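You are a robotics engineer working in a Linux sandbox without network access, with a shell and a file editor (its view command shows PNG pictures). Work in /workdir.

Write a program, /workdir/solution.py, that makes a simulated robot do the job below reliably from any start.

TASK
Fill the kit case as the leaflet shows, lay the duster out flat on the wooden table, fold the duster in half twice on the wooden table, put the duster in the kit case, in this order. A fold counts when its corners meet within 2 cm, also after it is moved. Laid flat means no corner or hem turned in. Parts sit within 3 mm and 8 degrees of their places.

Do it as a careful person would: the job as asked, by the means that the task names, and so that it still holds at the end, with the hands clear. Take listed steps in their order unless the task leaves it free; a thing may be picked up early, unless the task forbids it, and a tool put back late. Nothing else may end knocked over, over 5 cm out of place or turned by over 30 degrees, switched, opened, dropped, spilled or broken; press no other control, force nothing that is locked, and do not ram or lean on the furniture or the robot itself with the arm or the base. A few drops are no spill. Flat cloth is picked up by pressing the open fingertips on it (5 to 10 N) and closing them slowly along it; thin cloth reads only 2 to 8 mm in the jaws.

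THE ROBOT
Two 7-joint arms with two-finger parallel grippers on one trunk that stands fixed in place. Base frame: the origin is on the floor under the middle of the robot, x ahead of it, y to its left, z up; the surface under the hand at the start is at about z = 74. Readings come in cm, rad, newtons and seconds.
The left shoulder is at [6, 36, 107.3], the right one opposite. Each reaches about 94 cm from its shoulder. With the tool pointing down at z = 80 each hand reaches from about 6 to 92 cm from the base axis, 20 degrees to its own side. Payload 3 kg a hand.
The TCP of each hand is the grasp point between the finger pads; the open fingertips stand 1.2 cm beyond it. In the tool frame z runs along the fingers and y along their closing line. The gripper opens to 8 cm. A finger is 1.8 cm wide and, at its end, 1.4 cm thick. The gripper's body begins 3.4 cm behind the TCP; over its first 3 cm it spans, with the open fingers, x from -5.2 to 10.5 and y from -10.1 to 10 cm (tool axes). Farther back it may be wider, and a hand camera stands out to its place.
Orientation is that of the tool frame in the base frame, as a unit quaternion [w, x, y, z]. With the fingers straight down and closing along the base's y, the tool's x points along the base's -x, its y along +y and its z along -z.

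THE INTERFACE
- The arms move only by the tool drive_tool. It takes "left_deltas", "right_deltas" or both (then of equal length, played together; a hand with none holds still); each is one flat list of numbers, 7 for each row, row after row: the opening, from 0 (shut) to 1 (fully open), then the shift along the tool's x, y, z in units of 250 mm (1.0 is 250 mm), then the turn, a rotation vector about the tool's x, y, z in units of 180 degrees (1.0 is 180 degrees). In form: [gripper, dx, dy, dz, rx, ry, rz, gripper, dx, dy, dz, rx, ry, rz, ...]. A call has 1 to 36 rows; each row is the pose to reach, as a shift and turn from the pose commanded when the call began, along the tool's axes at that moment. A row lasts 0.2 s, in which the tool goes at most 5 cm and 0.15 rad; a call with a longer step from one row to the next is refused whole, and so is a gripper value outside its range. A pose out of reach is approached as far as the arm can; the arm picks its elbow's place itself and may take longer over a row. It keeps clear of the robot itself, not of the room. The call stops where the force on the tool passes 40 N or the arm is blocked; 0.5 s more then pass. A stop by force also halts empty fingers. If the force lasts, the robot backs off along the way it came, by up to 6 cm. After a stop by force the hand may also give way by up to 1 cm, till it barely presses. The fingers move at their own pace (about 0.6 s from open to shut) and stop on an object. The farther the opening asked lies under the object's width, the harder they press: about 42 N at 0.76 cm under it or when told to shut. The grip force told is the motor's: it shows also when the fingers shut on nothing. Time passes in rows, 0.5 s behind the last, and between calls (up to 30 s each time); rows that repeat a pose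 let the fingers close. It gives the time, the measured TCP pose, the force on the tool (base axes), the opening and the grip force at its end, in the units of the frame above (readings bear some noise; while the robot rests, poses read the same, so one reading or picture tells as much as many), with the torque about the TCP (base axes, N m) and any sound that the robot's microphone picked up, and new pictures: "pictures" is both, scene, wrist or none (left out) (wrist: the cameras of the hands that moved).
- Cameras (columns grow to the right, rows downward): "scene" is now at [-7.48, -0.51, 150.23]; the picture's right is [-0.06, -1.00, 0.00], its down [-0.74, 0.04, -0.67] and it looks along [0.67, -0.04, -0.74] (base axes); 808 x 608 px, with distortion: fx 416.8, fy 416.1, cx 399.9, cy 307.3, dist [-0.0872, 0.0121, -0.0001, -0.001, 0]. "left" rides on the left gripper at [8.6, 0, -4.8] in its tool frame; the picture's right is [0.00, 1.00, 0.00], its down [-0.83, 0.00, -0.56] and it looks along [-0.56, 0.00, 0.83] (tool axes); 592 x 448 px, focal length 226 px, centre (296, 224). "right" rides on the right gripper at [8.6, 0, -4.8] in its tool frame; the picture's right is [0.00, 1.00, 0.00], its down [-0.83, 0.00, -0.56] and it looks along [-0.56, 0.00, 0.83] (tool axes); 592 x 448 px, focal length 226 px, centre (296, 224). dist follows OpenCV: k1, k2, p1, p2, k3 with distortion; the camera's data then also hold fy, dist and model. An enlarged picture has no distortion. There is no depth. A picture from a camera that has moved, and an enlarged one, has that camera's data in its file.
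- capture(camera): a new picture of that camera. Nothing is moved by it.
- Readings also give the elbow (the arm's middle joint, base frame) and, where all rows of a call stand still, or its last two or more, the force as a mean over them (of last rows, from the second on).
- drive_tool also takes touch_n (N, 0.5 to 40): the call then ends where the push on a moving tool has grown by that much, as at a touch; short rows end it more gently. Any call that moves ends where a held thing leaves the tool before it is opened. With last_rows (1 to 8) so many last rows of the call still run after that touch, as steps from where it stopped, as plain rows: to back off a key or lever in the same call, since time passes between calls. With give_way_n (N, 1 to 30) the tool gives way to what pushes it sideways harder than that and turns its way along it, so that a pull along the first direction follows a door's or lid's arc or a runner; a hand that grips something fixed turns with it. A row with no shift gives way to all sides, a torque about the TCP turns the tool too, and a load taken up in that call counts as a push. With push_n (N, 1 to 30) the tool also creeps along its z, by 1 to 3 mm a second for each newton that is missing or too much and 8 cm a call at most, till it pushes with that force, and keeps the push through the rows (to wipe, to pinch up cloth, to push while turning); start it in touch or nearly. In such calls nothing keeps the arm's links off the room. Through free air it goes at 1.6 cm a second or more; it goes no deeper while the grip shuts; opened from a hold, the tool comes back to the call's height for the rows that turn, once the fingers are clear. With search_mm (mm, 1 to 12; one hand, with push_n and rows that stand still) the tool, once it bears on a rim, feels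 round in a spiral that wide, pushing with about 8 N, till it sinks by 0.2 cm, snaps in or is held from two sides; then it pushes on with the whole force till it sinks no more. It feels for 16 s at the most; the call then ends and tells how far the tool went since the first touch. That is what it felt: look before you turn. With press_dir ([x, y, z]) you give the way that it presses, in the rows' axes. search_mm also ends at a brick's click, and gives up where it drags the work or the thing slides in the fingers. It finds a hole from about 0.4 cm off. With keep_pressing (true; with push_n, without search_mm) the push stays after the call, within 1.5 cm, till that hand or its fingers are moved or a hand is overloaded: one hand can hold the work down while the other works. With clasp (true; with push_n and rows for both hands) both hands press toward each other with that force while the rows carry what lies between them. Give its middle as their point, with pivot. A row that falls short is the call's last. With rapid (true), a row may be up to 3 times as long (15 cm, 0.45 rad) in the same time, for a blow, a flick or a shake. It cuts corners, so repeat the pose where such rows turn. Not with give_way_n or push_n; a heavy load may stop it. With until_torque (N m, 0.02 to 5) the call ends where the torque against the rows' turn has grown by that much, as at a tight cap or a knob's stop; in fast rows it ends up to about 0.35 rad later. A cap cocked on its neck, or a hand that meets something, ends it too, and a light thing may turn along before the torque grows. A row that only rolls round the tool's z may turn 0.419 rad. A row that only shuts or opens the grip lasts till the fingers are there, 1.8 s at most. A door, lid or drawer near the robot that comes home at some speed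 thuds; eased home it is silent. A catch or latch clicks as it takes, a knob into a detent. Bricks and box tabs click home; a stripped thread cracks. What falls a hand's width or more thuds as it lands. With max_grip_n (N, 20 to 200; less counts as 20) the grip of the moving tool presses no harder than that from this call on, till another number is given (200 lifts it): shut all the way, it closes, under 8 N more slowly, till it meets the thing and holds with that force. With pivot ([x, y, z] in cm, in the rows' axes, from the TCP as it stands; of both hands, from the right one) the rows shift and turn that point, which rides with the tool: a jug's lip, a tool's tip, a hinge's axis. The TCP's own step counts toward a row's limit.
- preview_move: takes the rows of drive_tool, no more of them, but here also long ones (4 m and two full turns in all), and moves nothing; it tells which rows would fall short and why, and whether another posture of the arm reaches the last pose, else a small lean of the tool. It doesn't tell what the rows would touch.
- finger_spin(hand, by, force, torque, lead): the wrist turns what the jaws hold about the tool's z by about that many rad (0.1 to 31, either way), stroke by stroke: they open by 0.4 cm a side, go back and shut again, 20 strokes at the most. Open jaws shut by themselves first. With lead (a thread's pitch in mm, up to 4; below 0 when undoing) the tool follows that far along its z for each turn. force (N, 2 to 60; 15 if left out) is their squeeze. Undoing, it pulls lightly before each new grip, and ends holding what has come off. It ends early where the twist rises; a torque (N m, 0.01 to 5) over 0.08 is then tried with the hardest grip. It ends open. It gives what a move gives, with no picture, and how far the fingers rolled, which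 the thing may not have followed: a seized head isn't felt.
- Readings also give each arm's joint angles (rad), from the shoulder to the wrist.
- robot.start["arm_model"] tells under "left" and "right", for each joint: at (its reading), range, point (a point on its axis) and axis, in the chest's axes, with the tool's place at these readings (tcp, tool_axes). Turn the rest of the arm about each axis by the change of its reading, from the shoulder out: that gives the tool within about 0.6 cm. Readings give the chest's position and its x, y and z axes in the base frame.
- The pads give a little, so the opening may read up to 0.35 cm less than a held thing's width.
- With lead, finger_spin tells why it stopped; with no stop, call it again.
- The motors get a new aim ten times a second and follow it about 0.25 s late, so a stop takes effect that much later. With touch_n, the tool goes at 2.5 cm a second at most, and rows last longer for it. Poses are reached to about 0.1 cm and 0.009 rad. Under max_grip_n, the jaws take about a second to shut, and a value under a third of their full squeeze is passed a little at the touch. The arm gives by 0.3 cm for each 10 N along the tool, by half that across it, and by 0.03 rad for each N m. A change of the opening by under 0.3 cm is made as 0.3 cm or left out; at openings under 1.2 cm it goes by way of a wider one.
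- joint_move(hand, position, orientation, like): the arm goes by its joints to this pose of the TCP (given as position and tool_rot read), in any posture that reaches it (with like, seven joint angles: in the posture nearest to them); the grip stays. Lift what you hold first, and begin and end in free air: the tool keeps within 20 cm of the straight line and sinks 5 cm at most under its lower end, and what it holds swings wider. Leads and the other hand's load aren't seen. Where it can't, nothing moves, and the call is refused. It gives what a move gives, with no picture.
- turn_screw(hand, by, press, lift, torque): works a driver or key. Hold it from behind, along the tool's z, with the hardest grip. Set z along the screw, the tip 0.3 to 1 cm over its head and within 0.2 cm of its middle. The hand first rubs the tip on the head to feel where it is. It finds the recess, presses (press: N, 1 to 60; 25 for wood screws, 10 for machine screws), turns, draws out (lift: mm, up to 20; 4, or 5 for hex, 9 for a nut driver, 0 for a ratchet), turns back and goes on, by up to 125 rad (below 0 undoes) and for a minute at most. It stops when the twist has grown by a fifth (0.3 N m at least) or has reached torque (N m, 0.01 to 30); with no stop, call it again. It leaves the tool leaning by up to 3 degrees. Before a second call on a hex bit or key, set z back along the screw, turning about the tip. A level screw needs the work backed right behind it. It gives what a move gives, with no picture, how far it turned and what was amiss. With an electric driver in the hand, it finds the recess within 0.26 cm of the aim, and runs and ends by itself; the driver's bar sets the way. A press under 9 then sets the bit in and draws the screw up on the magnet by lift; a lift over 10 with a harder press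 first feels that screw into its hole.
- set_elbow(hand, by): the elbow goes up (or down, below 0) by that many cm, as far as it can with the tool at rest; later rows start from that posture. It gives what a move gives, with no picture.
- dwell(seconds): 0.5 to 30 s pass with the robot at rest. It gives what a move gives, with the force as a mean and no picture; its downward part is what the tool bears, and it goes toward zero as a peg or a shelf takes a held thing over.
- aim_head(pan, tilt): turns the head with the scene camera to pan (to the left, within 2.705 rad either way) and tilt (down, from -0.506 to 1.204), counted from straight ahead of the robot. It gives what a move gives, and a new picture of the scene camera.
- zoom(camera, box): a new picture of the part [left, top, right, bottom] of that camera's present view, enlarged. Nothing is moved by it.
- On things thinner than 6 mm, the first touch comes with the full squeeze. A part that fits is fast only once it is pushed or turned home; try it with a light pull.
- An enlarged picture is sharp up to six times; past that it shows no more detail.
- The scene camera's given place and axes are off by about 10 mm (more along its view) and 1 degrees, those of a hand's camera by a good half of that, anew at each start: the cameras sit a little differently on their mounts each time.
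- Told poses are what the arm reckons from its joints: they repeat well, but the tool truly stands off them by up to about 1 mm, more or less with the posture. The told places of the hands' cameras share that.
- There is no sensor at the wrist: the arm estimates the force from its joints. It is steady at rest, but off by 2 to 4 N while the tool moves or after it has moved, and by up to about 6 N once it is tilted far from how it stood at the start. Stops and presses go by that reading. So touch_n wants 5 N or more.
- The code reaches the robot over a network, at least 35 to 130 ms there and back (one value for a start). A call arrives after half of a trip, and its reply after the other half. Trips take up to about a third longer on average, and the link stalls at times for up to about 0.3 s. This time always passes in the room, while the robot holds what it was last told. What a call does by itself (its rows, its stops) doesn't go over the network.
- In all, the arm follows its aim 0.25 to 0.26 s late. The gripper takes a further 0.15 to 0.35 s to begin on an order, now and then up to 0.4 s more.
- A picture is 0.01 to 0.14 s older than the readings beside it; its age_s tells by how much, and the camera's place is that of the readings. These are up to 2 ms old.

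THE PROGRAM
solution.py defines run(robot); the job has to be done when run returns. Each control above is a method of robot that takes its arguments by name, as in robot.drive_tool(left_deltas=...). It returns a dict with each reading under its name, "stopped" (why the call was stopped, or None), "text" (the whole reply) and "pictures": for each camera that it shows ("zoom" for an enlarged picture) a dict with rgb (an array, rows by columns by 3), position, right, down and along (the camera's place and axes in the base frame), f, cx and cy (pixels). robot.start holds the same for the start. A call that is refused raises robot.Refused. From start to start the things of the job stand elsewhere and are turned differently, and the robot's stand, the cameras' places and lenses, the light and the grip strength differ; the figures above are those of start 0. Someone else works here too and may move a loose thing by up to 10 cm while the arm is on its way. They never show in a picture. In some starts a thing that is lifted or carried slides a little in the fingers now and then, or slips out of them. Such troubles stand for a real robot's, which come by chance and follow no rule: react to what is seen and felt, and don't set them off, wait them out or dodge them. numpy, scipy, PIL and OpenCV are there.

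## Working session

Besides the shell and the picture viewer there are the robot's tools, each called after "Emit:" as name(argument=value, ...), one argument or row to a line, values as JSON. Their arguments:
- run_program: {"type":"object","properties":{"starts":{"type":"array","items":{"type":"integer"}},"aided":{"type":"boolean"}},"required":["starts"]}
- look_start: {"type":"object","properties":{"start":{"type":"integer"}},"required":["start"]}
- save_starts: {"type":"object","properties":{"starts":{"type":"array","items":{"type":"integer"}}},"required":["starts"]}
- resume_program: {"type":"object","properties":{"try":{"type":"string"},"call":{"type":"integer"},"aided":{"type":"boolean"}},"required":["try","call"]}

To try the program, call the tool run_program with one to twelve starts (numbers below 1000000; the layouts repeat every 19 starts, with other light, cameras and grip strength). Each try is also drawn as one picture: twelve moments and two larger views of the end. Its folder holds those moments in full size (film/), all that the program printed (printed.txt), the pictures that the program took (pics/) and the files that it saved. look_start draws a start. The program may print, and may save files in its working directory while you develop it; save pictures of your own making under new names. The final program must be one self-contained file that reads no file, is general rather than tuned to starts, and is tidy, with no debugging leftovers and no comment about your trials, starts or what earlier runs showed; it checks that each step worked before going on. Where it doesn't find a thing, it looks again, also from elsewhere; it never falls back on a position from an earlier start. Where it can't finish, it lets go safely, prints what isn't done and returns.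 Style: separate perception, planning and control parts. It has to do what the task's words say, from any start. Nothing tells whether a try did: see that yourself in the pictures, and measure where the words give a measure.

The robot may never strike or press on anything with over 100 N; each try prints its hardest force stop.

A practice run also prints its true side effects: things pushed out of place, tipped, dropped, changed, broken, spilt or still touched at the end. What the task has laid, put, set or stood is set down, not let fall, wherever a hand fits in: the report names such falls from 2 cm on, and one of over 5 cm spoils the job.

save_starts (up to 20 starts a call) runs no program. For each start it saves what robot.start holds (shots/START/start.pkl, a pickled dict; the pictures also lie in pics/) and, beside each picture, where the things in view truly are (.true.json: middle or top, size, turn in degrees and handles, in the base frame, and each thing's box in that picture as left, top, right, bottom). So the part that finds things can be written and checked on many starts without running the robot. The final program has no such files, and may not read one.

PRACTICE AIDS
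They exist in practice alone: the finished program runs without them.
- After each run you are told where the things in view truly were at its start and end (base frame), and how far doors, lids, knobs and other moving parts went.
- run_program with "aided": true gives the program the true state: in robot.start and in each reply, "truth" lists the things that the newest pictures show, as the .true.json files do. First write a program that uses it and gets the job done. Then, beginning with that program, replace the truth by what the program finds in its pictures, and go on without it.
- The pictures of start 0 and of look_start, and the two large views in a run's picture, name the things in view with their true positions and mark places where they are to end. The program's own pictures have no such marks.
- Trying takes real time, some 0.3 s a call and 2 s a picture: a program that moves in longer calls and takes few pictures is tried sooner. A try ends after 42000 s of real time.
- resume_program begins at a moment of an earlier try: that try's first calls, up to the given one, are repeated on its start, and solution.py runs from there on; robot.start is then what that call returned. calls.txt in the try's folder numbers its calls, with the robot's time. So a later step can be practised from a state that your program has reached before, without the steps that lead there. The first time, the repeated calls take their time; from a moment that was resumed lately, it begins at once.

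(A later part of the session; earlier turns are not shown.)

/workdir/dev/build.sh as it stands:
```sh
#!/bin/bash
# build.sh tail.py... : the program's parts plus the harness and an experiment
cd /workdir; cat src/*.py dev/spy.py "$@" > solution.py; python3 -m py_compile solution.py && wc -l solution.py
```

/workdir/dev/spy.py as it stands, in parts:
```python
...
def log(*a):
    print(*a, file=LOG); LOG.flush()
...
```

```bash
cd /workdir && cat > dev/brief.py <<'E'
import sys,glob,re
run=sys.argv[1]
for d in sorted(glob.glob(f'runs/{run}_*'),key=lambda d:int(d.split('start')[1].split('_')[0])):
    if len(sys.argv)>2 and d.split('start')[1] not in sys.argv[2:]: continue
    out=[]
    for l in open(d+'/log.txt'):
        if l.startswith('LOOK'):
            m=re.search(r'LOOK (\d+) .* area (\d+) short (\S+)',l); out.append(f"[{m[1]}:{m[2]}"+(f"/{m[3]}" if int(m[2])>950 else '')+"]")
        elif l.startswith('PINCH'):
            w=re.findall(r"'(l|r)\w+': ([\d.]+)",l); out.append(l.split()[1][:2]+':'+','.join(a+b.lstrip('0') for a,b in w))
        elif l.startswith('FOLDED'): out.append('{'+re.sub(r'\s+',' ',l[7:].strip()).split('[[')[0]+'}')
        elif l.startswith('CARRYFAIL'): out.append('CF')
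        elif l.startswith('   PREVIEW'): out.append('pv')
        elif l.startswith('   REFUSED'): out.append('REF')
        elif l.startswith('Traceback'): out.append('CRASH')
        elif 'joint_move' in l: out.append('jm')
        elif 'STOP' in l and 'touch_n' not in l: out.append('!'+l.split('STOP')[1].split(':')[1][:30].strip()+'!')
    print(d.split('start')[1],' '.join(o for o in out if o))
E
python3 dev/brief.py 019
```

```text
0 [1:217] dr:l.46 [2:358] dr:l.53 [3:457] de:l.32 [4:279] dr:l.26 [5:444] !the force on the tool passed! to:l.2,r.38 [6:589] aw:l.43,r.26 [7:772] to:l.29,r.23 [8:769] aw:l.26,r.26 [9:1047/1.6] to:l.2,r.29 [10:1038/1.2] aw:l.2,r.16 [11:1072/0.6] fo:l.26,r.26 [12:548] {fold [16.58 33.41 16.24 32.94] 548 [31.9 33.7 1.4 4.3 30.5 32.3]} fo:l.32,r1.11 !the held thing left the tool;! CF [13:146] {fold [12.37 11.68 11.23 13.03] 146 [4.9 6.9 2.1 6.8 5.4 5.1]} dr:l.45 [14:312] dr:l.32 [15:456] de:l.24 [16:335] dr:l.32 [17:423] !the force on the tool passed! to:l.32,r.27
1 [1:213] dr:l.85 [2:379] !the force on the tool passed! dr:l.33 [3:370] de:l.67 [4:249] dr:l.3 [5:434] to:l.33,r.3 [6:353] !the force on the tool passed! !the force on the tool passed! aw:l.22,r.26 [7:829] to:l.18,r.0 to:r.15 CF [8:299] dr:l.33 [9:416] !the force on the tool passed! to:l.3,r.3 [10:587] !the force on the tool passed! aw:l.22,r.18 [11:1060/1.0] !the force on the tool passed! to:l.3,r.22 [12:940] !the force on the tool passed! aw:l.3,r.22 [13:1008/2.2] !the force on the tool passed! to:l.22,r.33 [14:968/3.2] aw:l.22,r.18 [15:1049/1.5] !the force on the tool passed! to:l.22,r.22 [16:1070/0.6] fo:l.26,r.3
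2 [1:224] dr:l.31 [2:363] dr:l.27 [3:339] de:l.41 [4:190] !the force on the tool passed! dr:l.31 [5:410] to:l.54,r1.16 [6:463] !the force on the tool passed! aw:l.31,r.27 [7:650] to:l.24,r.31 [8:987/3.0] !the force on the tool passed! aw:l.24,r.24 [9:1058/1.2] !the force on the tool passed! to:l.24,r.27 CF [10:351] to:l.58,r.27 [11:339] dr:l.31 [12:415] dr:l1.22 [13:343] de:l.0 de:l.0 [14:344] aw:l.51,r.37 [15:499] to:l.24,r1.36 [16:899] aw:l.27,r.2
3 [1:222] dr:l.49 [2:398] dr:l.28 [3:427] de:l.3 [4:356] dr:l.18 [5:454] to:l.26,r.43 [6:687] to:l.24,r.19 [7:1012/1.9] aw:l.31,r.25 pv pv pv pv jm pv jm [8:913] !the force on the tool passed! to:l.18,r.26 [9:1016/2.1] aw:l.22,r.18 [10:1066/0.9] fo:l.28,r.28 [11:548] {fold [16.39 32.99 16.47 33.2 ] 548 [32.7 33.1 0.4 0.7 32.8 33.2]} fo:l.38,r1.25 [12:325] {fold [15.66 16.06 20.71 21.85] 325 [ 1.7 10. 9.8 9.1 8.8 0.4]} mo:r.28 [13:225] {moved [15.85 9.94 16.37 18.76] 225 [ 2.2 12.2 10.8 10.4 8.9 11.8]} mo:r.36 {tray [ 3.1 8.9 10.3 5.9 8.2 8.2] }
4 [1:242] dr:l.29 [2:384] dr:l.38 [3:408] de:l.7 [4:336] !the force on the tool passed! dr:l.29 [5:333] dr:l.43 [6:383] to:l.38,r.26 [7:400] aw:l.29,r.0 aw:r.29 CF pv pv pv pv pv jm jm [8:233] dr:l.46 [9:245] !the force on the tool passed! dr:l.41 [10:388] !the held thing left the tool;! de:l.49 [11:284] dr:l.38 [12:361] dr:l.26 [13:286] de:l.35 [14:278] dr:l.38 [15:268] !the held thing left the tool;! to:l.32,r.7 [16:267] !the force on the tool passed! to:l.35,r.64
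5 [1:202] dr:l.4 [2:530] dr:l.23 [3:462] de:l.29 [4:358] dr:l.27 [5:380] to:l.44,r.32 [6:478] !the force on the tool passed! aw:l.19,r.3 [7:949] !the force on the tool passed! aw:l.23,r.0 aw:r.21 [8:1010/4.8] aw:l.17,r.29 [9:1007/3.7] aw:l.23,r.21 [10:994/4.8] to:l.34,r.25 [11:969/3.5] aw:l.3,r.17 [12:1023/4.0] aw:l.17,r.23 [13:1074/0.9] fo:l.25,r.25 [14:549] {fold [16.4 33.58 16.53 32.77] 549 [33.1 33.3 3.3 0.2 30.8 31. ]} fo:l.38,r1.22 [15:318] {fold [18.37 16.13 18.16 19.13] 318 [4.3 6.7 6. 7.7 8.2 2.2]} mo:r.25 [16:267] {moved [20.41 16.38 9.4 21.16] 267 [13. 13.1 12. 8. 8.9 1.6]} mo:r.29 {tray [26.1 36.5 21.2 16. 6. 21.4] }
6 [1:236] dr:l.38 [2:349] !the force on the tool passed! dr:l.32 [3:309] de:l.32 [4:320] dr:l.22 [5:466] !the force on the tool passed! to:l.13,r.42 [6:511] aw:l.26,r.26 [7:701] to:l.22,r.19 [8:1062/0.9] fo:l.26,r.26 [9:503] {fold [14.82 33. 15.28 33.19] 503 [ 3.3 33.1 32.4 30.3 29.6 0.7]} fo:l.35,r.8 [10:258] {fold [14.49 15.09 17.43 16.94] 258 [2.8 4. 4.2 5.2 5.8 0.8]} mo:r.32 [11:227] {moved [12.49 14.5 17.54 15.73] 227 [3. 4.6 3.5 1.6 0.7 1.3]} mo:r.48 {tray [1.7 4.4 3.3 3.8 1.5 3.6] }
7 [1:251] dr:l.55 [2:361] dr:l.2 [3:421] de:l.29 [4:395] dr:l.29 [5:391] to:l.22,r.46 [6:306] to:l.37,r.26 [7:725] aw:l.37,r.0 aw:r.0 [8:667] aw:l.46,r.29 [9:894] pv pv pv pv jm jm pv pv aw:l7.96,r8.01 pv pv pv pv jm jm pv pv aw:l7.96,r8.01 [10:895] pv pv pv pv jm jm pv pv aw:l7.96,r8.01 pv pv pv pv jm jm pv pv aw:l7.96,r8.01 [11:895] to:l.31,r.0 !the force on the tool passed! to:r.0 [12:890] dr:l.0 dr:l.26 [13:356] to:l.33,r.35 [14:280] aw:l1.41,r.68 [15:483] to:l.31,r.31 [16:750] aw:l.24,r.33 [17:888] pv pv pv pv jm jm pv pv aw:l8.01,r8.01 pv pv pv pv pv jm jm pv pv aw:l8.01,r8.01
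13 [1:217] dr:l.68 [2:311] dr:l.32 [3:338] de:l.29 [4:316] dr:l.25 [5:374] to:l.22,r.43 [6:544] dr:l.32 [7:421] dr:l.29 [8:467] !the held thing left the tool;! to:l.4,r.4 CF [9:183] !the force on the tool passed! dr:l.5 [10:454] dr:l.32 [11:465] !the force on the tool passed! to:l.4,r.32 [12:624] aw:l.25,r.25 pv pv pv pv pv jm pv jm [13:961/3.2] to:l.0,r.22 to:l.4 [14:942] !the force on the tool passed! aw:l.32,r.32
15 [1:235] dr:l.27 [2:483] !the force on the tool passed! to:l.3,r.27 [3:522] aw:l.19,r.22 [4:1075/1.3] !the force on the tool passed! to:l.19,r.22 [5:1054/1.5] aw:l.24,r.22 [6:1071/1.1] fo:l.24,r.27 [7:557] {fold [34.24 16.28 33.16 16.57] 557 [33.7 34.7 1.4 1.1 32.8 33.8]} fo:l.43,r1.19 [8:331] {fold [16.45 15.57 20.61 21.99] 331 [ 1.6 11.5 8.6 10.8 9.2 7.8]} mo:r.35 [9:263] {moved [17.33 17.32 19.34 11.76] 263 [ 2.1 8.8 10. 7.2 10.1 8.2]} mo:r.27 {tray [19.7 3.2 9. 19.3 23.6 6.3] }
17 [1:221] dr:l.25 [2:482] to:l.25,r.28 [3:462] aw:l.22,r.25 [4:474] to:l1.12,r1.32 [5:688] aw:l.28,r.0 aw:r.17 [6:1034/1.4] to:l.17,r.22 [7:1062/0.7] fo:l.25,r.2 [8:556] {fold [15.54 36.08 17.18 32.63] 556 [ 3.9 36.3 33.3 33.9 30.8 3.4]} fo:l.36,r.31 [9:307] {fold [18.68 16.08 15.38 19.71] 307 [2.7 3.9 6.5 1.7 4. 4. ]} mo:r.22 [10:275] {moved [20.71 16.02 11.74 19.76] 275 [2.6 5.7 4.5 6.3 3.7 3.2]} mo:r.31 {tray [ 2.9 23.2 23.3 21. 21.3 1.9] }
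18 [1:221] dr:l.46 [2:353] dr:l.41 [3:344] de:l.35 [4:321] !the force on the tool passed! dr:l.38 [5:373] dr:l.27 [6:333] de:l.38 [7:307] dr:l.35 [8:358] to:l.19,r.35 [9:441] aw:l.27,r.19 [10:765] aw:l.38,r.16 [11:1045/1.6] to:l.19,r.19 [12:1075/0.9] fo:l.3,r.27 [13:552] {fold [16.03 32.65 17.1 33.39] 552 [ 1.1 32.3 32. 31.3 30.9 3.3]} fo:l.43,r.43 [14:287] {fold [16.67 16.2 16.96 17.6 ] 287 [0.5 1. 1.7 1. 1.6 2.6]} mo:r.43 [15:189] {moved [10.81 14.53 15.88 16.64] 189 [0.3 0.7 3.8 0.9 3.6 4.5]} !the force on the tool passed! mo:r.43 {tray [1. 1.1 3.9 1.1 3.4 4.6] }
```

```bash
cd /workdir && python3 - <<'E'
import glob,cv2,numpy as np
rows=[]
for s in (0,3,5,6,15,17,18):
    fs=sorted(glob.glob(f'runs/019_start{s}/top_*.jpg')); k=[i for i,f in enumerate(fs) if 'fold' in f][0]
    r=[]
    for f in fs[k-1:k+3]:
        im=cv2.imread(f); im=cv2.resize(im,(300,300),interpolation=cv2.INTER_AREA); cv2.putText(im,f'{s} '+f.split('top_')[1],(3,12),0,.45,(255,255,255),1); r.append(im)
    rows.append(np.hstack(r))
cv2.imwrite('v/a.png',np.vstack(rows[:4])); cv2.imwrite('v/b.png',np.vstack(rows[4:]))
E
```

```text
(no output)
```

View /workdir/v/a.png

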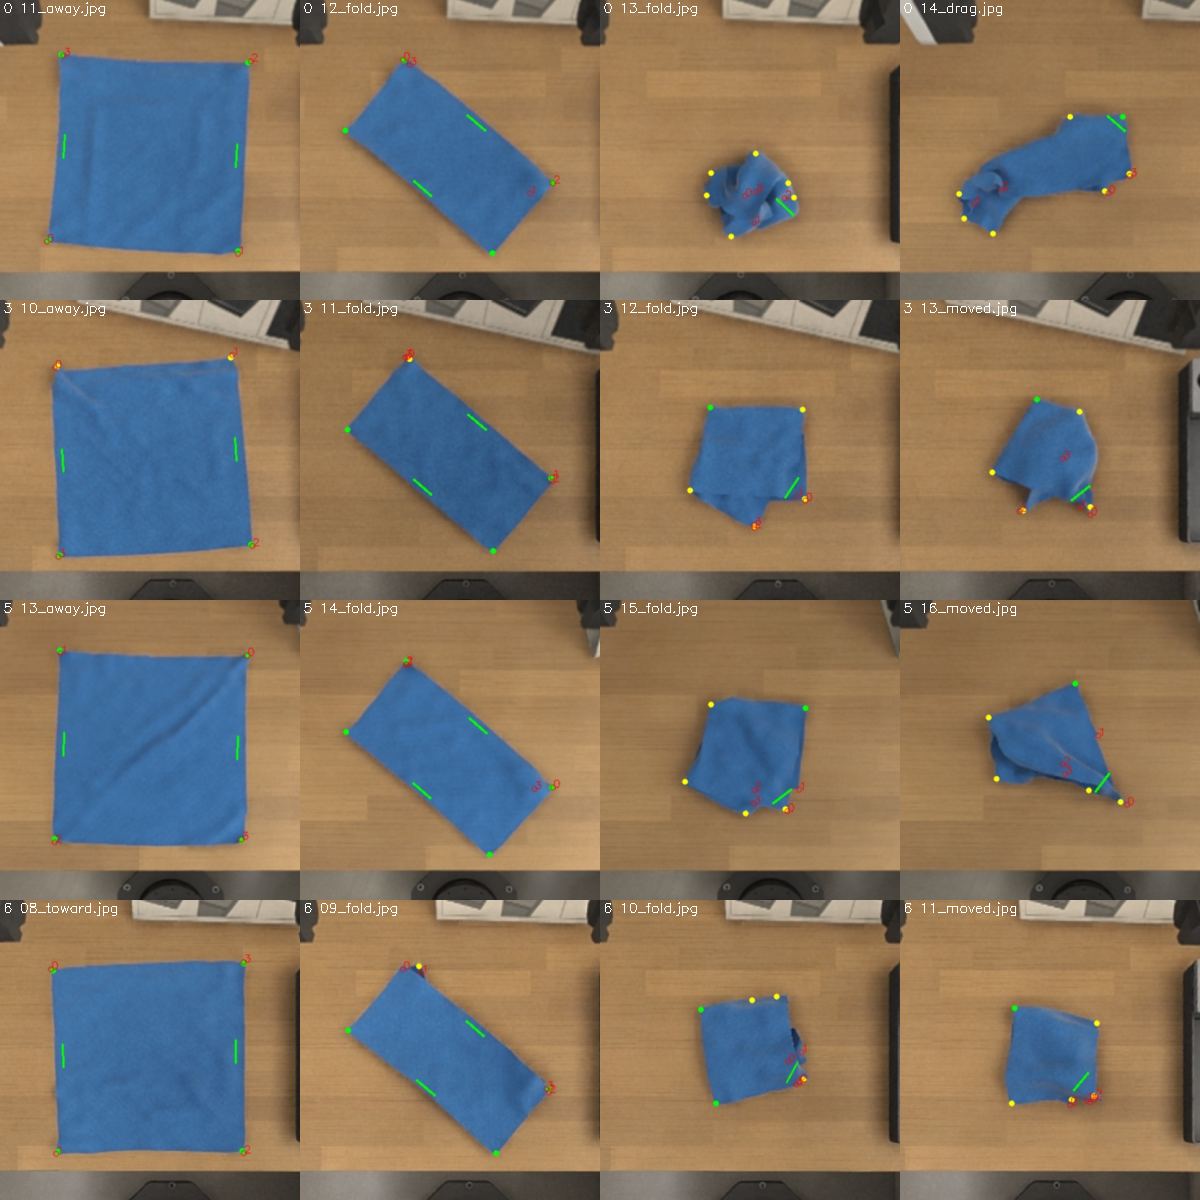

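View /workdir/v/b.png

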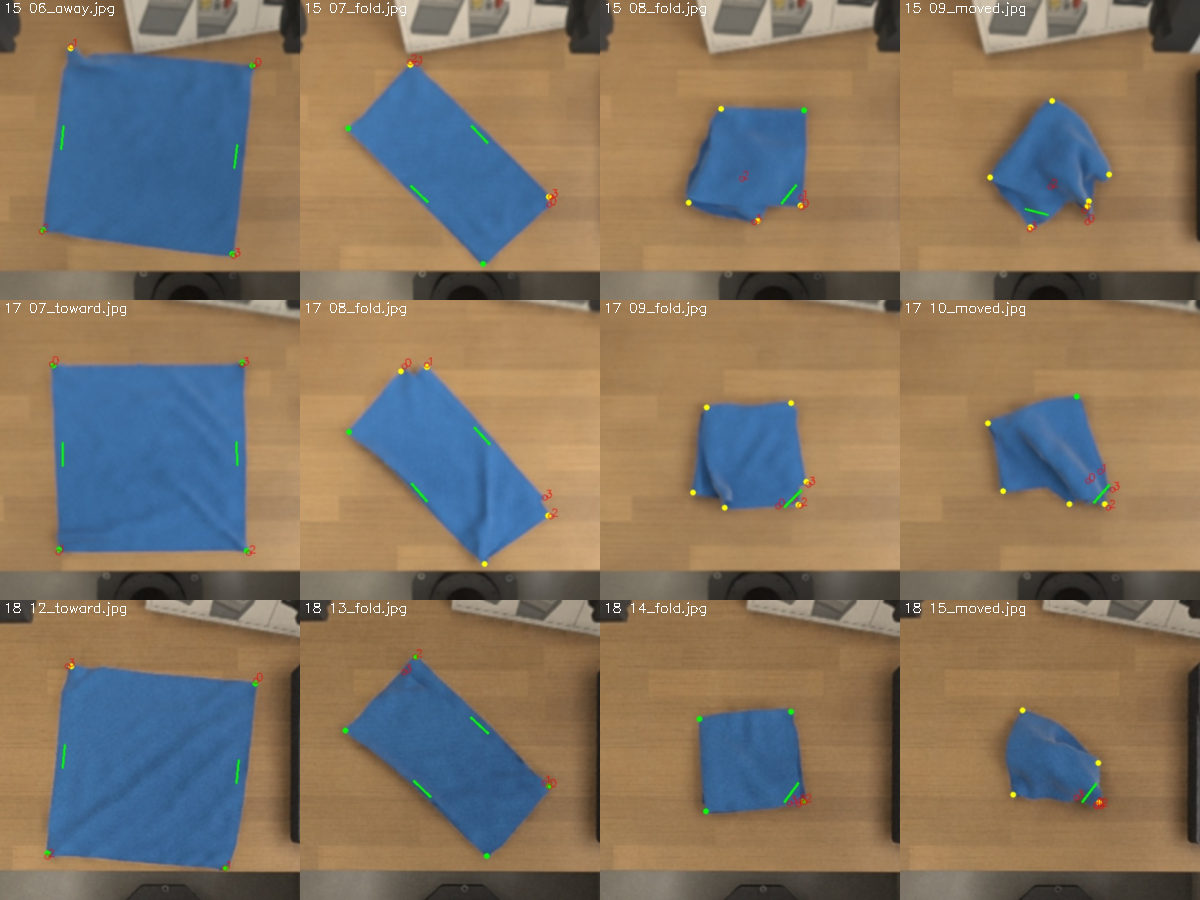

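```bash
cd /workdir && grep -H -E "^(FOLD1|FOLD2|TWO|SCOOP)" runs/01[01]_*/log.txt | cut -c6-200; cat dev/f3.py | sed -n 1,45p | cut -c1-260
```

```text
010_start1/log.txt:FOLD1 {'skew': 30, 'rows': 8, 'grip': 25, 'wipe': 0} [ 5.9 35.3 32.6 30.6 27.9  2.7]
010_start1/log.txt:FOLD2 {'skew': 30, 'rows': 8, 'grip': 25, 'wipe': 0} [2.6 2.3 6.  0.3 5.  4.9]
010_start11/log.txt:FOLD1 {'skew': 0, 'rows': 4, 'grip': 0, 'wipe': 0} [33.  33.4  0.4  0.6 33.3 33.7]
010_start11/log.txt:FOLD2 {'skew': 0, 'rows': 4, 'grip': 0, 'wipe': 0} [ 6.2 17.6 13.6 12.5 17.  21. ]
010_start15/log.txt:FOLD1 {'skew': 30, 'rows': 8, 'grip': 25, 'wipe': 1} [ 0.6 33.1 31.4 33.2 31.6  2.6]
010_start15/log.txt:FOLD2 {'skew': 30, 'rows': 8, 'grip': 25, 'wipe': 1} [0.7 1.  1.6 1.  1.3 2.3]
010_start16/log.txt:FOLD1 {'skew': 30, 'rows': 8, 'grip': 0, 'wipe': 0} [32.9 32.9  1.7  0.4 31.4 31.5]
010_start16/log.txt:FOLD2 {'skew': 30, 'rows': 8, 'grip': 0, 'wipe': 0} [0.5 1.9 1.3 1.6 1.2 2.8]
010_start17/log.txt:FOLD1 {'skew': 30, 'rows': 8, 'grip': 25, 'wipe': 1} [ 0.5 33.8 33.8 33.3 33.3  0.5]
010_start18/log.txt:FOLD1 {'skew': 30, 'rows': 4, 'grip': 25, 'wipe': 0} [ 0.5 32.7 31.5 33.2 32.   1.2]
010_start18/log.txt:FOLD2 {'skew': 30, 'rows': 4, 'grip': 25, 'wipe': 0} [14.6 12.3  1.1 19.8 14.3 11.3]
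010_start2/log.txt:FOLD1 {'skew': 0, 'rows': 8, 'grip': 0, 'wipe': 1} [32.8 34.2  0.7  3.8 32.2 33.5]
010_start2/log.txt:FOLD2 {'skew': 0, 'rows': 8, 'grip': 0, 'wipe': 1} [3.1 5.2 2.1 2.6 2.  3.2]
010_start3/log.txt:FOLD1 {'skew': 0, 'rows': 8, 'grip': 25, 'wipe': 1} [32.8 32.9  0.7  0.4 33.1 33.2]
010_start3/log.txt:FOLD2 {'skew': 0, 'rows': 8, 'grip': 25, 'wipe': 1} [22.4 15.6 14.5 17.2 20.   3.1]
010_start9/log.txt:FOLD1 {'skew': 0, 'rows': 4, 'grip': 25, 'wipe': 0} [ 3.  34.  33.  31.7 30.7  1.4]
010_start9/log.txt:FOLD2 {'skew': 0, 'rows': 4, 'grip': 25, 'wipe': 0} [15.9 19.4  3.7 21.  17.  16.2]
011_start0/log.txt:FOLD1 [33.3 33.8  0.5  0.6 33.2 33.7]
011_start0/log.txt:TWO 0 8.3 5.0 9 10 0.21
011_start0/log.txt:TWO 1 8.3 6.5 15 4 0.34
011_start0/log.txt:TWO 2 8.3 6.5 5 10 0.0
011_start0/log.txt:TWO 3 8.3 6.5 9 4 0.94
011_start0/log.txt:FOLD2 8.3 6.5 wipe 1 [ 5.8 14.2 13.3 13.8  9.6 23.1]
011_start0/log.txt:SCOOP 0 2.5 9 0 0.2 0.18 [ 5.9 15.4 19.6 12.  15.4 23.5]
011_start0/log.txt:SCOOP 1 2.5 9 0 0.23 0.23 [ 8.4 14.7 17.1  6.8  8.8  6.3]
011_start0/log.txt:SCOOP 2 2.5 5 6 0.26 0.26 [ 8.3 11.4 12.7  8.8  4.9 12.4]
011_start17/log.txt:FOLD1 [32.9 33.3  0.4  0.5 32.5 32.9]
011_start17/log.txt:TWO 0 6.0 5.0 15 10 0.22
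011_start17/log.txt:TWO 1 2.0 6.5 9 10 0.31
011_start17/log.txt:TWO 2 2.0 6.5 15 10 0.34
011_start17/log.txt:TWO 3 8.3 8.0 15 10 0.31
011_start17/log.txt:TWO 4 6.0 6.5 9 10 0.31
011_start17/log.txt:TWO 5 2.0 8.0 15 4 0.39
011_start17/log.txt:TWO 6 8.3 8.0 9 10 0.34
011_start17/log.txt:TWO 7 6.0 5.0 15 10 0.64
011_start17/log.txt:FOLD2 6.0 5.0 wipe 1 [10.4 11.   3.5  0.9  9.6 10. ]
011_start17/log.txt:SCOOP 0 2.5 5 0 0.25 0.25 [ 8.  10.8  4.7  3.4  8.3  9.8]
011_start17/log.txt:SCOOP 1 2.5 9 0 0.22 0.22 [8.  9.4 3.5 4.8 9.8 9.4]
011_start17/log.txt:SCOOP 2 3.5 9 0 0.28 0.25 [13.1 19.3 11.  14.3 14.1 10.2]
011_start18/log.txt:FOLD1 [ 0.6 33.1 33.  33.6 33.5  0.3]
011_start18/log.txt:TWO 0 2.0 5.0 5 4 0.46
011_start18/log.txt:TWO 1 8.3 8.0 5 10 0.46
011_start18/log.txt:TWO 2 6.0 8.0 15 10 0.49
011_start18/log.txt:FOLD2 6.0 8.0 wipe 1 [0.1 1.5 0.4 1.6 0.3 1.8]
011_start18/log.txt:SCOOP 3.5 9 6 missed
011_start18/log.txt:SCOOP 3.5 9 6 missed
011_start18/log.txt:SCOOP 2.5 9 6 missed
011_start3/log.txt:FOLD1 [ 1.8 34.  32.9 32.6 31.5  1.2]
011_start3/log.txt:TWO 0 4.0 6.5 5 4 0.29
011_start3/log.txt:TWO 1 6.0 5.0 9 10 0.25
011_start3/log.txt:TWO 2 4.0 8.0 15 10 0.34
011_start3/log.txt:TWO 3 8.3 8.0 15 4 0.41
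011_start3/log.txt:TWO 4 6.0 6.5 9 4 0.34
011_start3/log.txt:TWO 5 6.0 6.5 15 4 0.34
011_start3/log.txt:TWO 6 6.0 5.0 5 4 0.36
011_start3/log.txt:TWO 7 8.3 5.0 5 10 0.31
011_start6/log.txt:FOLD1 [ 0.5 33.1 33.7 32.8 33.4  0.7]
011_start6/log.txt:TWO 0 6.0 6.5 9 10 0.29
011_start6/log.txt:TWO 1 4.0 8.0 9 10 0.32
011_start6/log.txt:TWO 2 2.0 6.5 9 4 0.32
011_start6/log.txt:TWO 3 8.3 6.5 15 10 0.32
011_start6/log.txt:TWO 4 6.0 6.5 9 10 0.32
011_start6/log.txt:TWO 5 6.0 5.0 15 4 0.29
011_start6/log.txt:TWO 6 4.0 5.0 9 4 0.29
011_start6/log.txt:TWO 7 2.0 5.0 9 10 0.29
011_start7/log.txt:FOLD1 [ 0.6 34.  32.8 33.4 32.2  1.2]
011_start7/log.txt:TWO 0 4.0 6.5 15 10 0.37
011_start7/log.txt:TWO 1 4.0 6.5 15 10 1.1
011_start7/log.txt:TWO 2 8.3 6.5 9 10 0.46
011_start7/log.txt:FOLD2 8.3 6.5 wipe 0 [4.2 6.5 5.1 3.8 1.7 2.1]
011_start7/log.txt:SCOOP 0 3.5 5 0 0.31 0.31 [3.8 5.9 4.5 5.3 3.4 1.9]
011_start7/log.txt:SCOOP 1 2.5 5 6 0.37 0.37 [3.4 9.4 7.9 6.7 5.1 1.6]
011_start7/log.txt:SCOOP 2 3.5 5 6 0.33 0.33 [3.5 6.4 4.7 6.9 5.1 1.8]
class Work(Logged):
    good = 0
    def is_flat(s, sheet):
        s.good += sheet.area > 1000
        return (s.good >= 3 and shortfall(sheet) < 0.8) or (s.good >= 5 and shortfall(sheet) < 1.4) or (COUNT[0] >= 11 and sheet.area > 1000)
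    def spread(s, sheet, a, b, hem):
        s.CORNER = [(5.6, -0.3), (5.1, 0.3), (4.6, 0.8)][rng.integers(3)]; s.ROWS = [4, 10][rng.integers(2)]
        log('LAY', round(sheet.area), hem, s.CORNER, s.ROWS, a.crisp, b.crisp)
        return super().spread(sheet, a, b, hem)
    def wipe(s, hands, way):
        a = s.arms; a.jaws(hands, 3.0)
        a.move({h: a.pose(h).shifted(way * 4.5 + UP * .2) for h in hands}, step=1); a.rise(hands, 82)
    def undo(s, pinch):
        a = s.arms; pose = a.pose('right').raised_to(PINCH_Z + .3)
        a.send({'right': [(pose.shifted(pose.axes[:, 0] * .03 * k - pose.axes[:, 1] * pinch.still * pinch.opening / 2 * sh), min(pinch.opening + .3, 8) * sh) for k, sh in enumerate((0, 0, .2, .4, .6, .8, 1))]}, push_n=5)
        a.rise(['right'], 80)

def run(robot):
    robot = Spy(robot); place = Workplace(robot); place.survey(); arms = place.arms
    global rng
    rng = variant_rng(robot)
    w = Work(place); front, lane = place.table.front, w.lane
    sheet = w.lay_flat()
    Q = sheet.quadrilateral(); mids = {'right': (Q[0] + Q[3]) / 2, 'left': (Q[1] + Q[2]) / 2}; u = unit(mids['left'] - mids['right'])
    sides = {'right': Q[0] - Q[3], 'left': Q[1] - Q[2]}
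    w.tag = 'fold1'; todo = HANDS; w.ROWS = 5
    for opening in (5.5, 6.5, 7.5):
        w.pinch({h: Pinch(Pose(at(mids[h] - SIDE[h] * u * 1.3, PINCH_Z), bearing(sides[h]) - SIDE[h] * 90), 0, opening) for h in todo})
        todo = [h for h in HANDS if not w.holds(h)]
        if not todo: break
    else: return w.release(HANDS)
    pair = Pair({h: arms.pose(h) for h in HANDS}); tz = PINCH_Z + 14
    steps = [pair.poses(pair.middle, tz - 3, turn=pair.turn), pair.poses(pair.middle, tz + 1.5, turn=pair.turn)] + [pair.poses((front + x, lane), z) for x, z in ((27, tz + 1.5), (26.5, tz), (23.5, tz - 2), (9, PINCH_Z + .3))]
    arms.move(as_paths(steps), step=1.8)
    w.wipe(HANDS, np.array([-1., 0, 0]))
    sheet = w.look(); log('FOLD1', mismatch())
    Q = sheet.quadrilateral(); u = unit(Q[1] + Q[2] - Q[0] - Q[3]); crease = (Q[2] + Q[3]) / 2; v = unit(Q[0] + Q[1] - Q[2] - Q[3])
    arms.move({'left': place.park('left')})
    w.tag = 'fold2'
    for k in range(8):
        d, opening, push, w.ROWS = rng.choice([2, 4, 6, 8.3]), rng.choice([5, 6.5, 8]), rng.choice([5, 9, 15]), int(rng.choice([4, 10]))
        p = Pinch(Pose(at(crease + v * d, PINCH_Z), bearing(u) - 90), 0, opening); w.pinch({'right': p}, float(push)); width = arms.width('right')
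        log('TWO', k, d, opening, push, w.ROWS, width)
        if k >= 2 and width > .42: break
        w.undo(p); robot.capture(camera='right'); log('UNDONE', mismatch())
```

```bash
cd /workdir && for s in 0 3 5 6 15 17 18; do grep -B1 -A0 "^FOLDED fold" runs/019_start$s/log.txt | head -1 | sed 's/.*short//' | cut -c1-140; done; grep -A22 -m1 "^PLAN fold" runs/019_start5/log.txt | cut -c1-250
```

```text
 10.2 ([[71.8, 13.5, 74.6], [48.7, -8.5, 75.1], [50.4, -12.5, 75.6], [70.9, 12.4, 75.7]], 0.51, 76.0)
 10.1 ([[77.1, 14.4, 74.4], [56.2, -10.7, 74.4], [55.5, -10.7, 74.4], [76.9, 14.7, 74.3]], 0.51, 75.4)
 10.1 ([[44.6, -12.1, 74.8], [65.8, 13.3, 75.9], [65.9, 13.5, 74.6], [44.3, -8.8, 74.1]], 0.51, 75.9)
 11.1 ([[75.0, 15.8, 75.7], [74.3, 12.6, 76.9], [53.6, -9.5, 74.1], [54.2, -9.1, 75.6]], 0.46, 77.0)
 10.2 ([[36.4, -11.4, 74.4], [60.9, 11.7, 74.2], [61.2, 12.8, 74.1], [37.8, -11.6, 74.1]], 0.53, 75.0)
 10.7 ([[60.4, 13.8, 74.1], [60.7, 9.9, 74.1], [34.5, -11.6, 74.1], [37.7, -10.6, 74.1]], 0.52, 76.2)
 10.4 ([[54.6, -10.1, 74.6], [55.2, -9.2, 74.1], [77.1, 13.1, 74.8], [74.4, 15.0, 75.0]], 0.52, 75.8)
PLAN fold (array([49.6,  6. ]), array([-0.77,  0.64]))
   #260 t=500.4 r14  l [52.16 23.05 84.05] a=[-92   0   0] F=[-2 -2  0] w=5.47 e=-2 | r [51.18 -6.9  83.95] a=[89  0  0] F=[ 1 -2  1] w=5.49 e=-1 
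   #261 t=501.4 r2  l [52.08 23.19 78.44] a=[-91   0   0] F=[-1 -2  2] w=5.47 e=-3 | r [51.47 -6.9  78.4 ] a=[89  0  0] F=[ 0 -2  3] w=5.49 e=-2 
   #262 t=502.4 r2  l [52.03 23.14 75.95] a=[-91   0   0] F=[-1 -1  0] w=5.47 e=-3 | r [51.39 -6.99 75.99] a=[89  0  0] F=[ 2 -3  2] w=5.49 e=-2 
   #263 t=506.9 r9 {'push_n': 6.0, 'max_grip_n': 30} l [52.08 23.06 75.39] a=[-91   0   0] F=[-2 -2  6] w=0.25 e=-3 | r [51.5  -6.96 75.48] a=[89  0  0] F=[-1 -3  7] w=0.25 e=-2 
   #264 t=507.6 r1  l [52.   23.17 76.12] a=[-91   0   0] F=[-1 -3 -1] w=0.25 e=-3 | r [51.46 -7.   76.2 ] a=[89  0  0] F=[ 1 -1 -1] w=0.25 e=-1 
PINCH fold 6.0 {'left': 0.25, 'right': 0.25} [(5.5, [-91, 0, 0]), (5.5, [89, 0, 0])]
   #265 t=515.6 r36  l [59.59 17.38 81.19] a=[-130    0    0] F=[-1 -1 -1] w=0.25 e=-2 | r [40.18 -5.68 81.24] a=[50  0  0] F=[ 1 -1  2] w=0.25 e=-2 
   #266 t=517.9 r5  l [54.48 21.55 75.55] a=[-130    0    0] F=[-2 -1  1] w=0.27 e=-2 | r [35.08 -1.48 75.66] a=[50  0  0] F=[ 0 -3  2] w=0.25 e=-2 
   #267 t=519.3 r1  l [54.47 21.55 75.55] a=[-130    0    0] F=[-2 -1 -1] w=2.96 e=-2 | r [35.08 -1.48 75.66] a=[50  0  0] F=[ 0 -3  1] w=2.94 e=-2 
   #268 t=520.9 r5  l [50.97 24.4  75.68] a=[-130    0    0] F=[0 0 1] w=2.96 e=-2 | r [31.64  1.37 75.8 ] a=[50  0  0] F=[ 2 -2  2] w=2.94 e=-2 
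   #269 t=522.7 r2  l [51.11 24.46 82.03] a=[-130    0    0] F=[ 0 -2 -1] w=2.96 e=-1 | r [31.62  1.39 82.01] a=[50  0  0] F=[ 1 -1  1] w=2.94 e=-2 
   #270 t=523.6 r2  l [51.1  24.49 88.05] a=[-130    0    0] F=[-1 -1 -1] w=2.96 e=-1 | r [31.53  1.35 87.97] a=[50  0  0] F=[ 1 -1  0] w=2.94 e=-1 
   #272 t=528.5 r20  l [ 45.1    5.94 115.99] a=[ 0 20  0] F=[-2 -3 -2] w=8.0 e=0 | r [ 34.07 -36.02 109.97] a=[0 0 0] F=[ 0 -2  1] w=8.0 e=-6 
LOOK 14 fold t 528.5 call 274 area 549 short 10.1 ([[44.6, -12.1, 74.8], [65.8, 13.3, 75.9], [65.9, 13.5, 74.6], [44.3, -8.8, 74.1]], 0.51, 75.9)
FOLDED fold [16.4  33.58 16.53 32.77] 549 [33.1 33.3  3.3  0.2 30.8 31. ]
PLAN fold (array([47.1,  5. ]), array([1., 0.]))
   #276 t=534.1 r21  l [43.9  10.75 84.01] a=[-41 -11   0] F=[-1 -1  0] w=6.99 e=0 | r [55.31  0.95 84.01] a=[139 -15   0] F=[-1 -2  2] w=6.95 e=4 
   #277 t=535.1 r2  l [43.96 10.82 78.53] a=[-41  -9   0] F=[-1  0  0] w=6.99 e=0 | r [55.4   0.93 78.73] a=[139 -15   0] F=[ 2 -3  2] w=6.95 e=4 
   #278 t=536.4 r3  l [43.89 10.74 76.07] a=[-41 -10   0] F=[-1  0  0] w=6.99 e=0 | r [55.21  0.95 76.06] a=[139 -15   0] F=[ 2 -1  2] w=6.95 e=4 
   #279 t=543.5 r9 {'push_n': 6.0, 'max_grip_n': 30} l [44.02 10.61 75.5 ] a=[-41 -10   0] F=[ 1 -2  4] w=0.38 e=0 | r [55.05  0.99 75.73] a=[139 -15   0] F=[ 1 -2  5] w=1.22 e=4 
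   #280 t=544.4 r1  l [43.96 10.64 76.17] a=[-41 -10   0] F=[ 0  0 -2] w=0.38 e=0 | r [55.11  0.95 76.58] a=[139 -15   0] F=[ 0 -2  0] w=1.22 e=4 
PINCH fold 6.0 {'left': 0.38, 'right': 1.22} [(7.0, [-41, -10, 0]), (7.0, [139, -15, 0])]
```

```bash
cd /workdir && cat > dev/pick.py <<'E'
import sys,glob,re,cv2,numpy as np
# pick.py RUN lo hi size cols [tagregex]: montage of the looks whose area lies between lo and hi
run,lo,hi,size,cols=sys.argv[1],*map(int,sys.argv[2:6]); tag=sys.argv[6] if len(sys.argv)>6 else '.'
ims=[]
for d in sorted(glob.glob(f'runs/{run}_*'),key=lambda d:int(d.split('start')[1])):
    for l in open(d+'/log.txt'):
        m=re.match(r'LOOK (\d+) (\w+) .* area (\d+) short (\S+)',l)
        if m and lo<=int(m[3])<=hi and re.search(tag,m[2]):
            im=cv2.resize(cv2.imread(f'{d}/top_{int(m[1]):02d}_{m[2]}.jpg'),(size,size),interpolation=cv2.INTER_AREA)
            cv2.putText(im,f"{d.split('start')[1]}/{m[1]} {m[2]} {m[3]} {m[4]}",(3,size-5),0,.42,(255,255,255),1); ims.append(im)
while len(ims)%cols: ims.append(ims[0]*0)
cv2.imwrite('v/a.png',np.vstack([np.hstack(ims[k:k+cols]) for k in range(0,len(ims),cols)])); print(len(ims))
E
python3 dev/pick.py 019 900 1200 230 7
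```

```text
35
```

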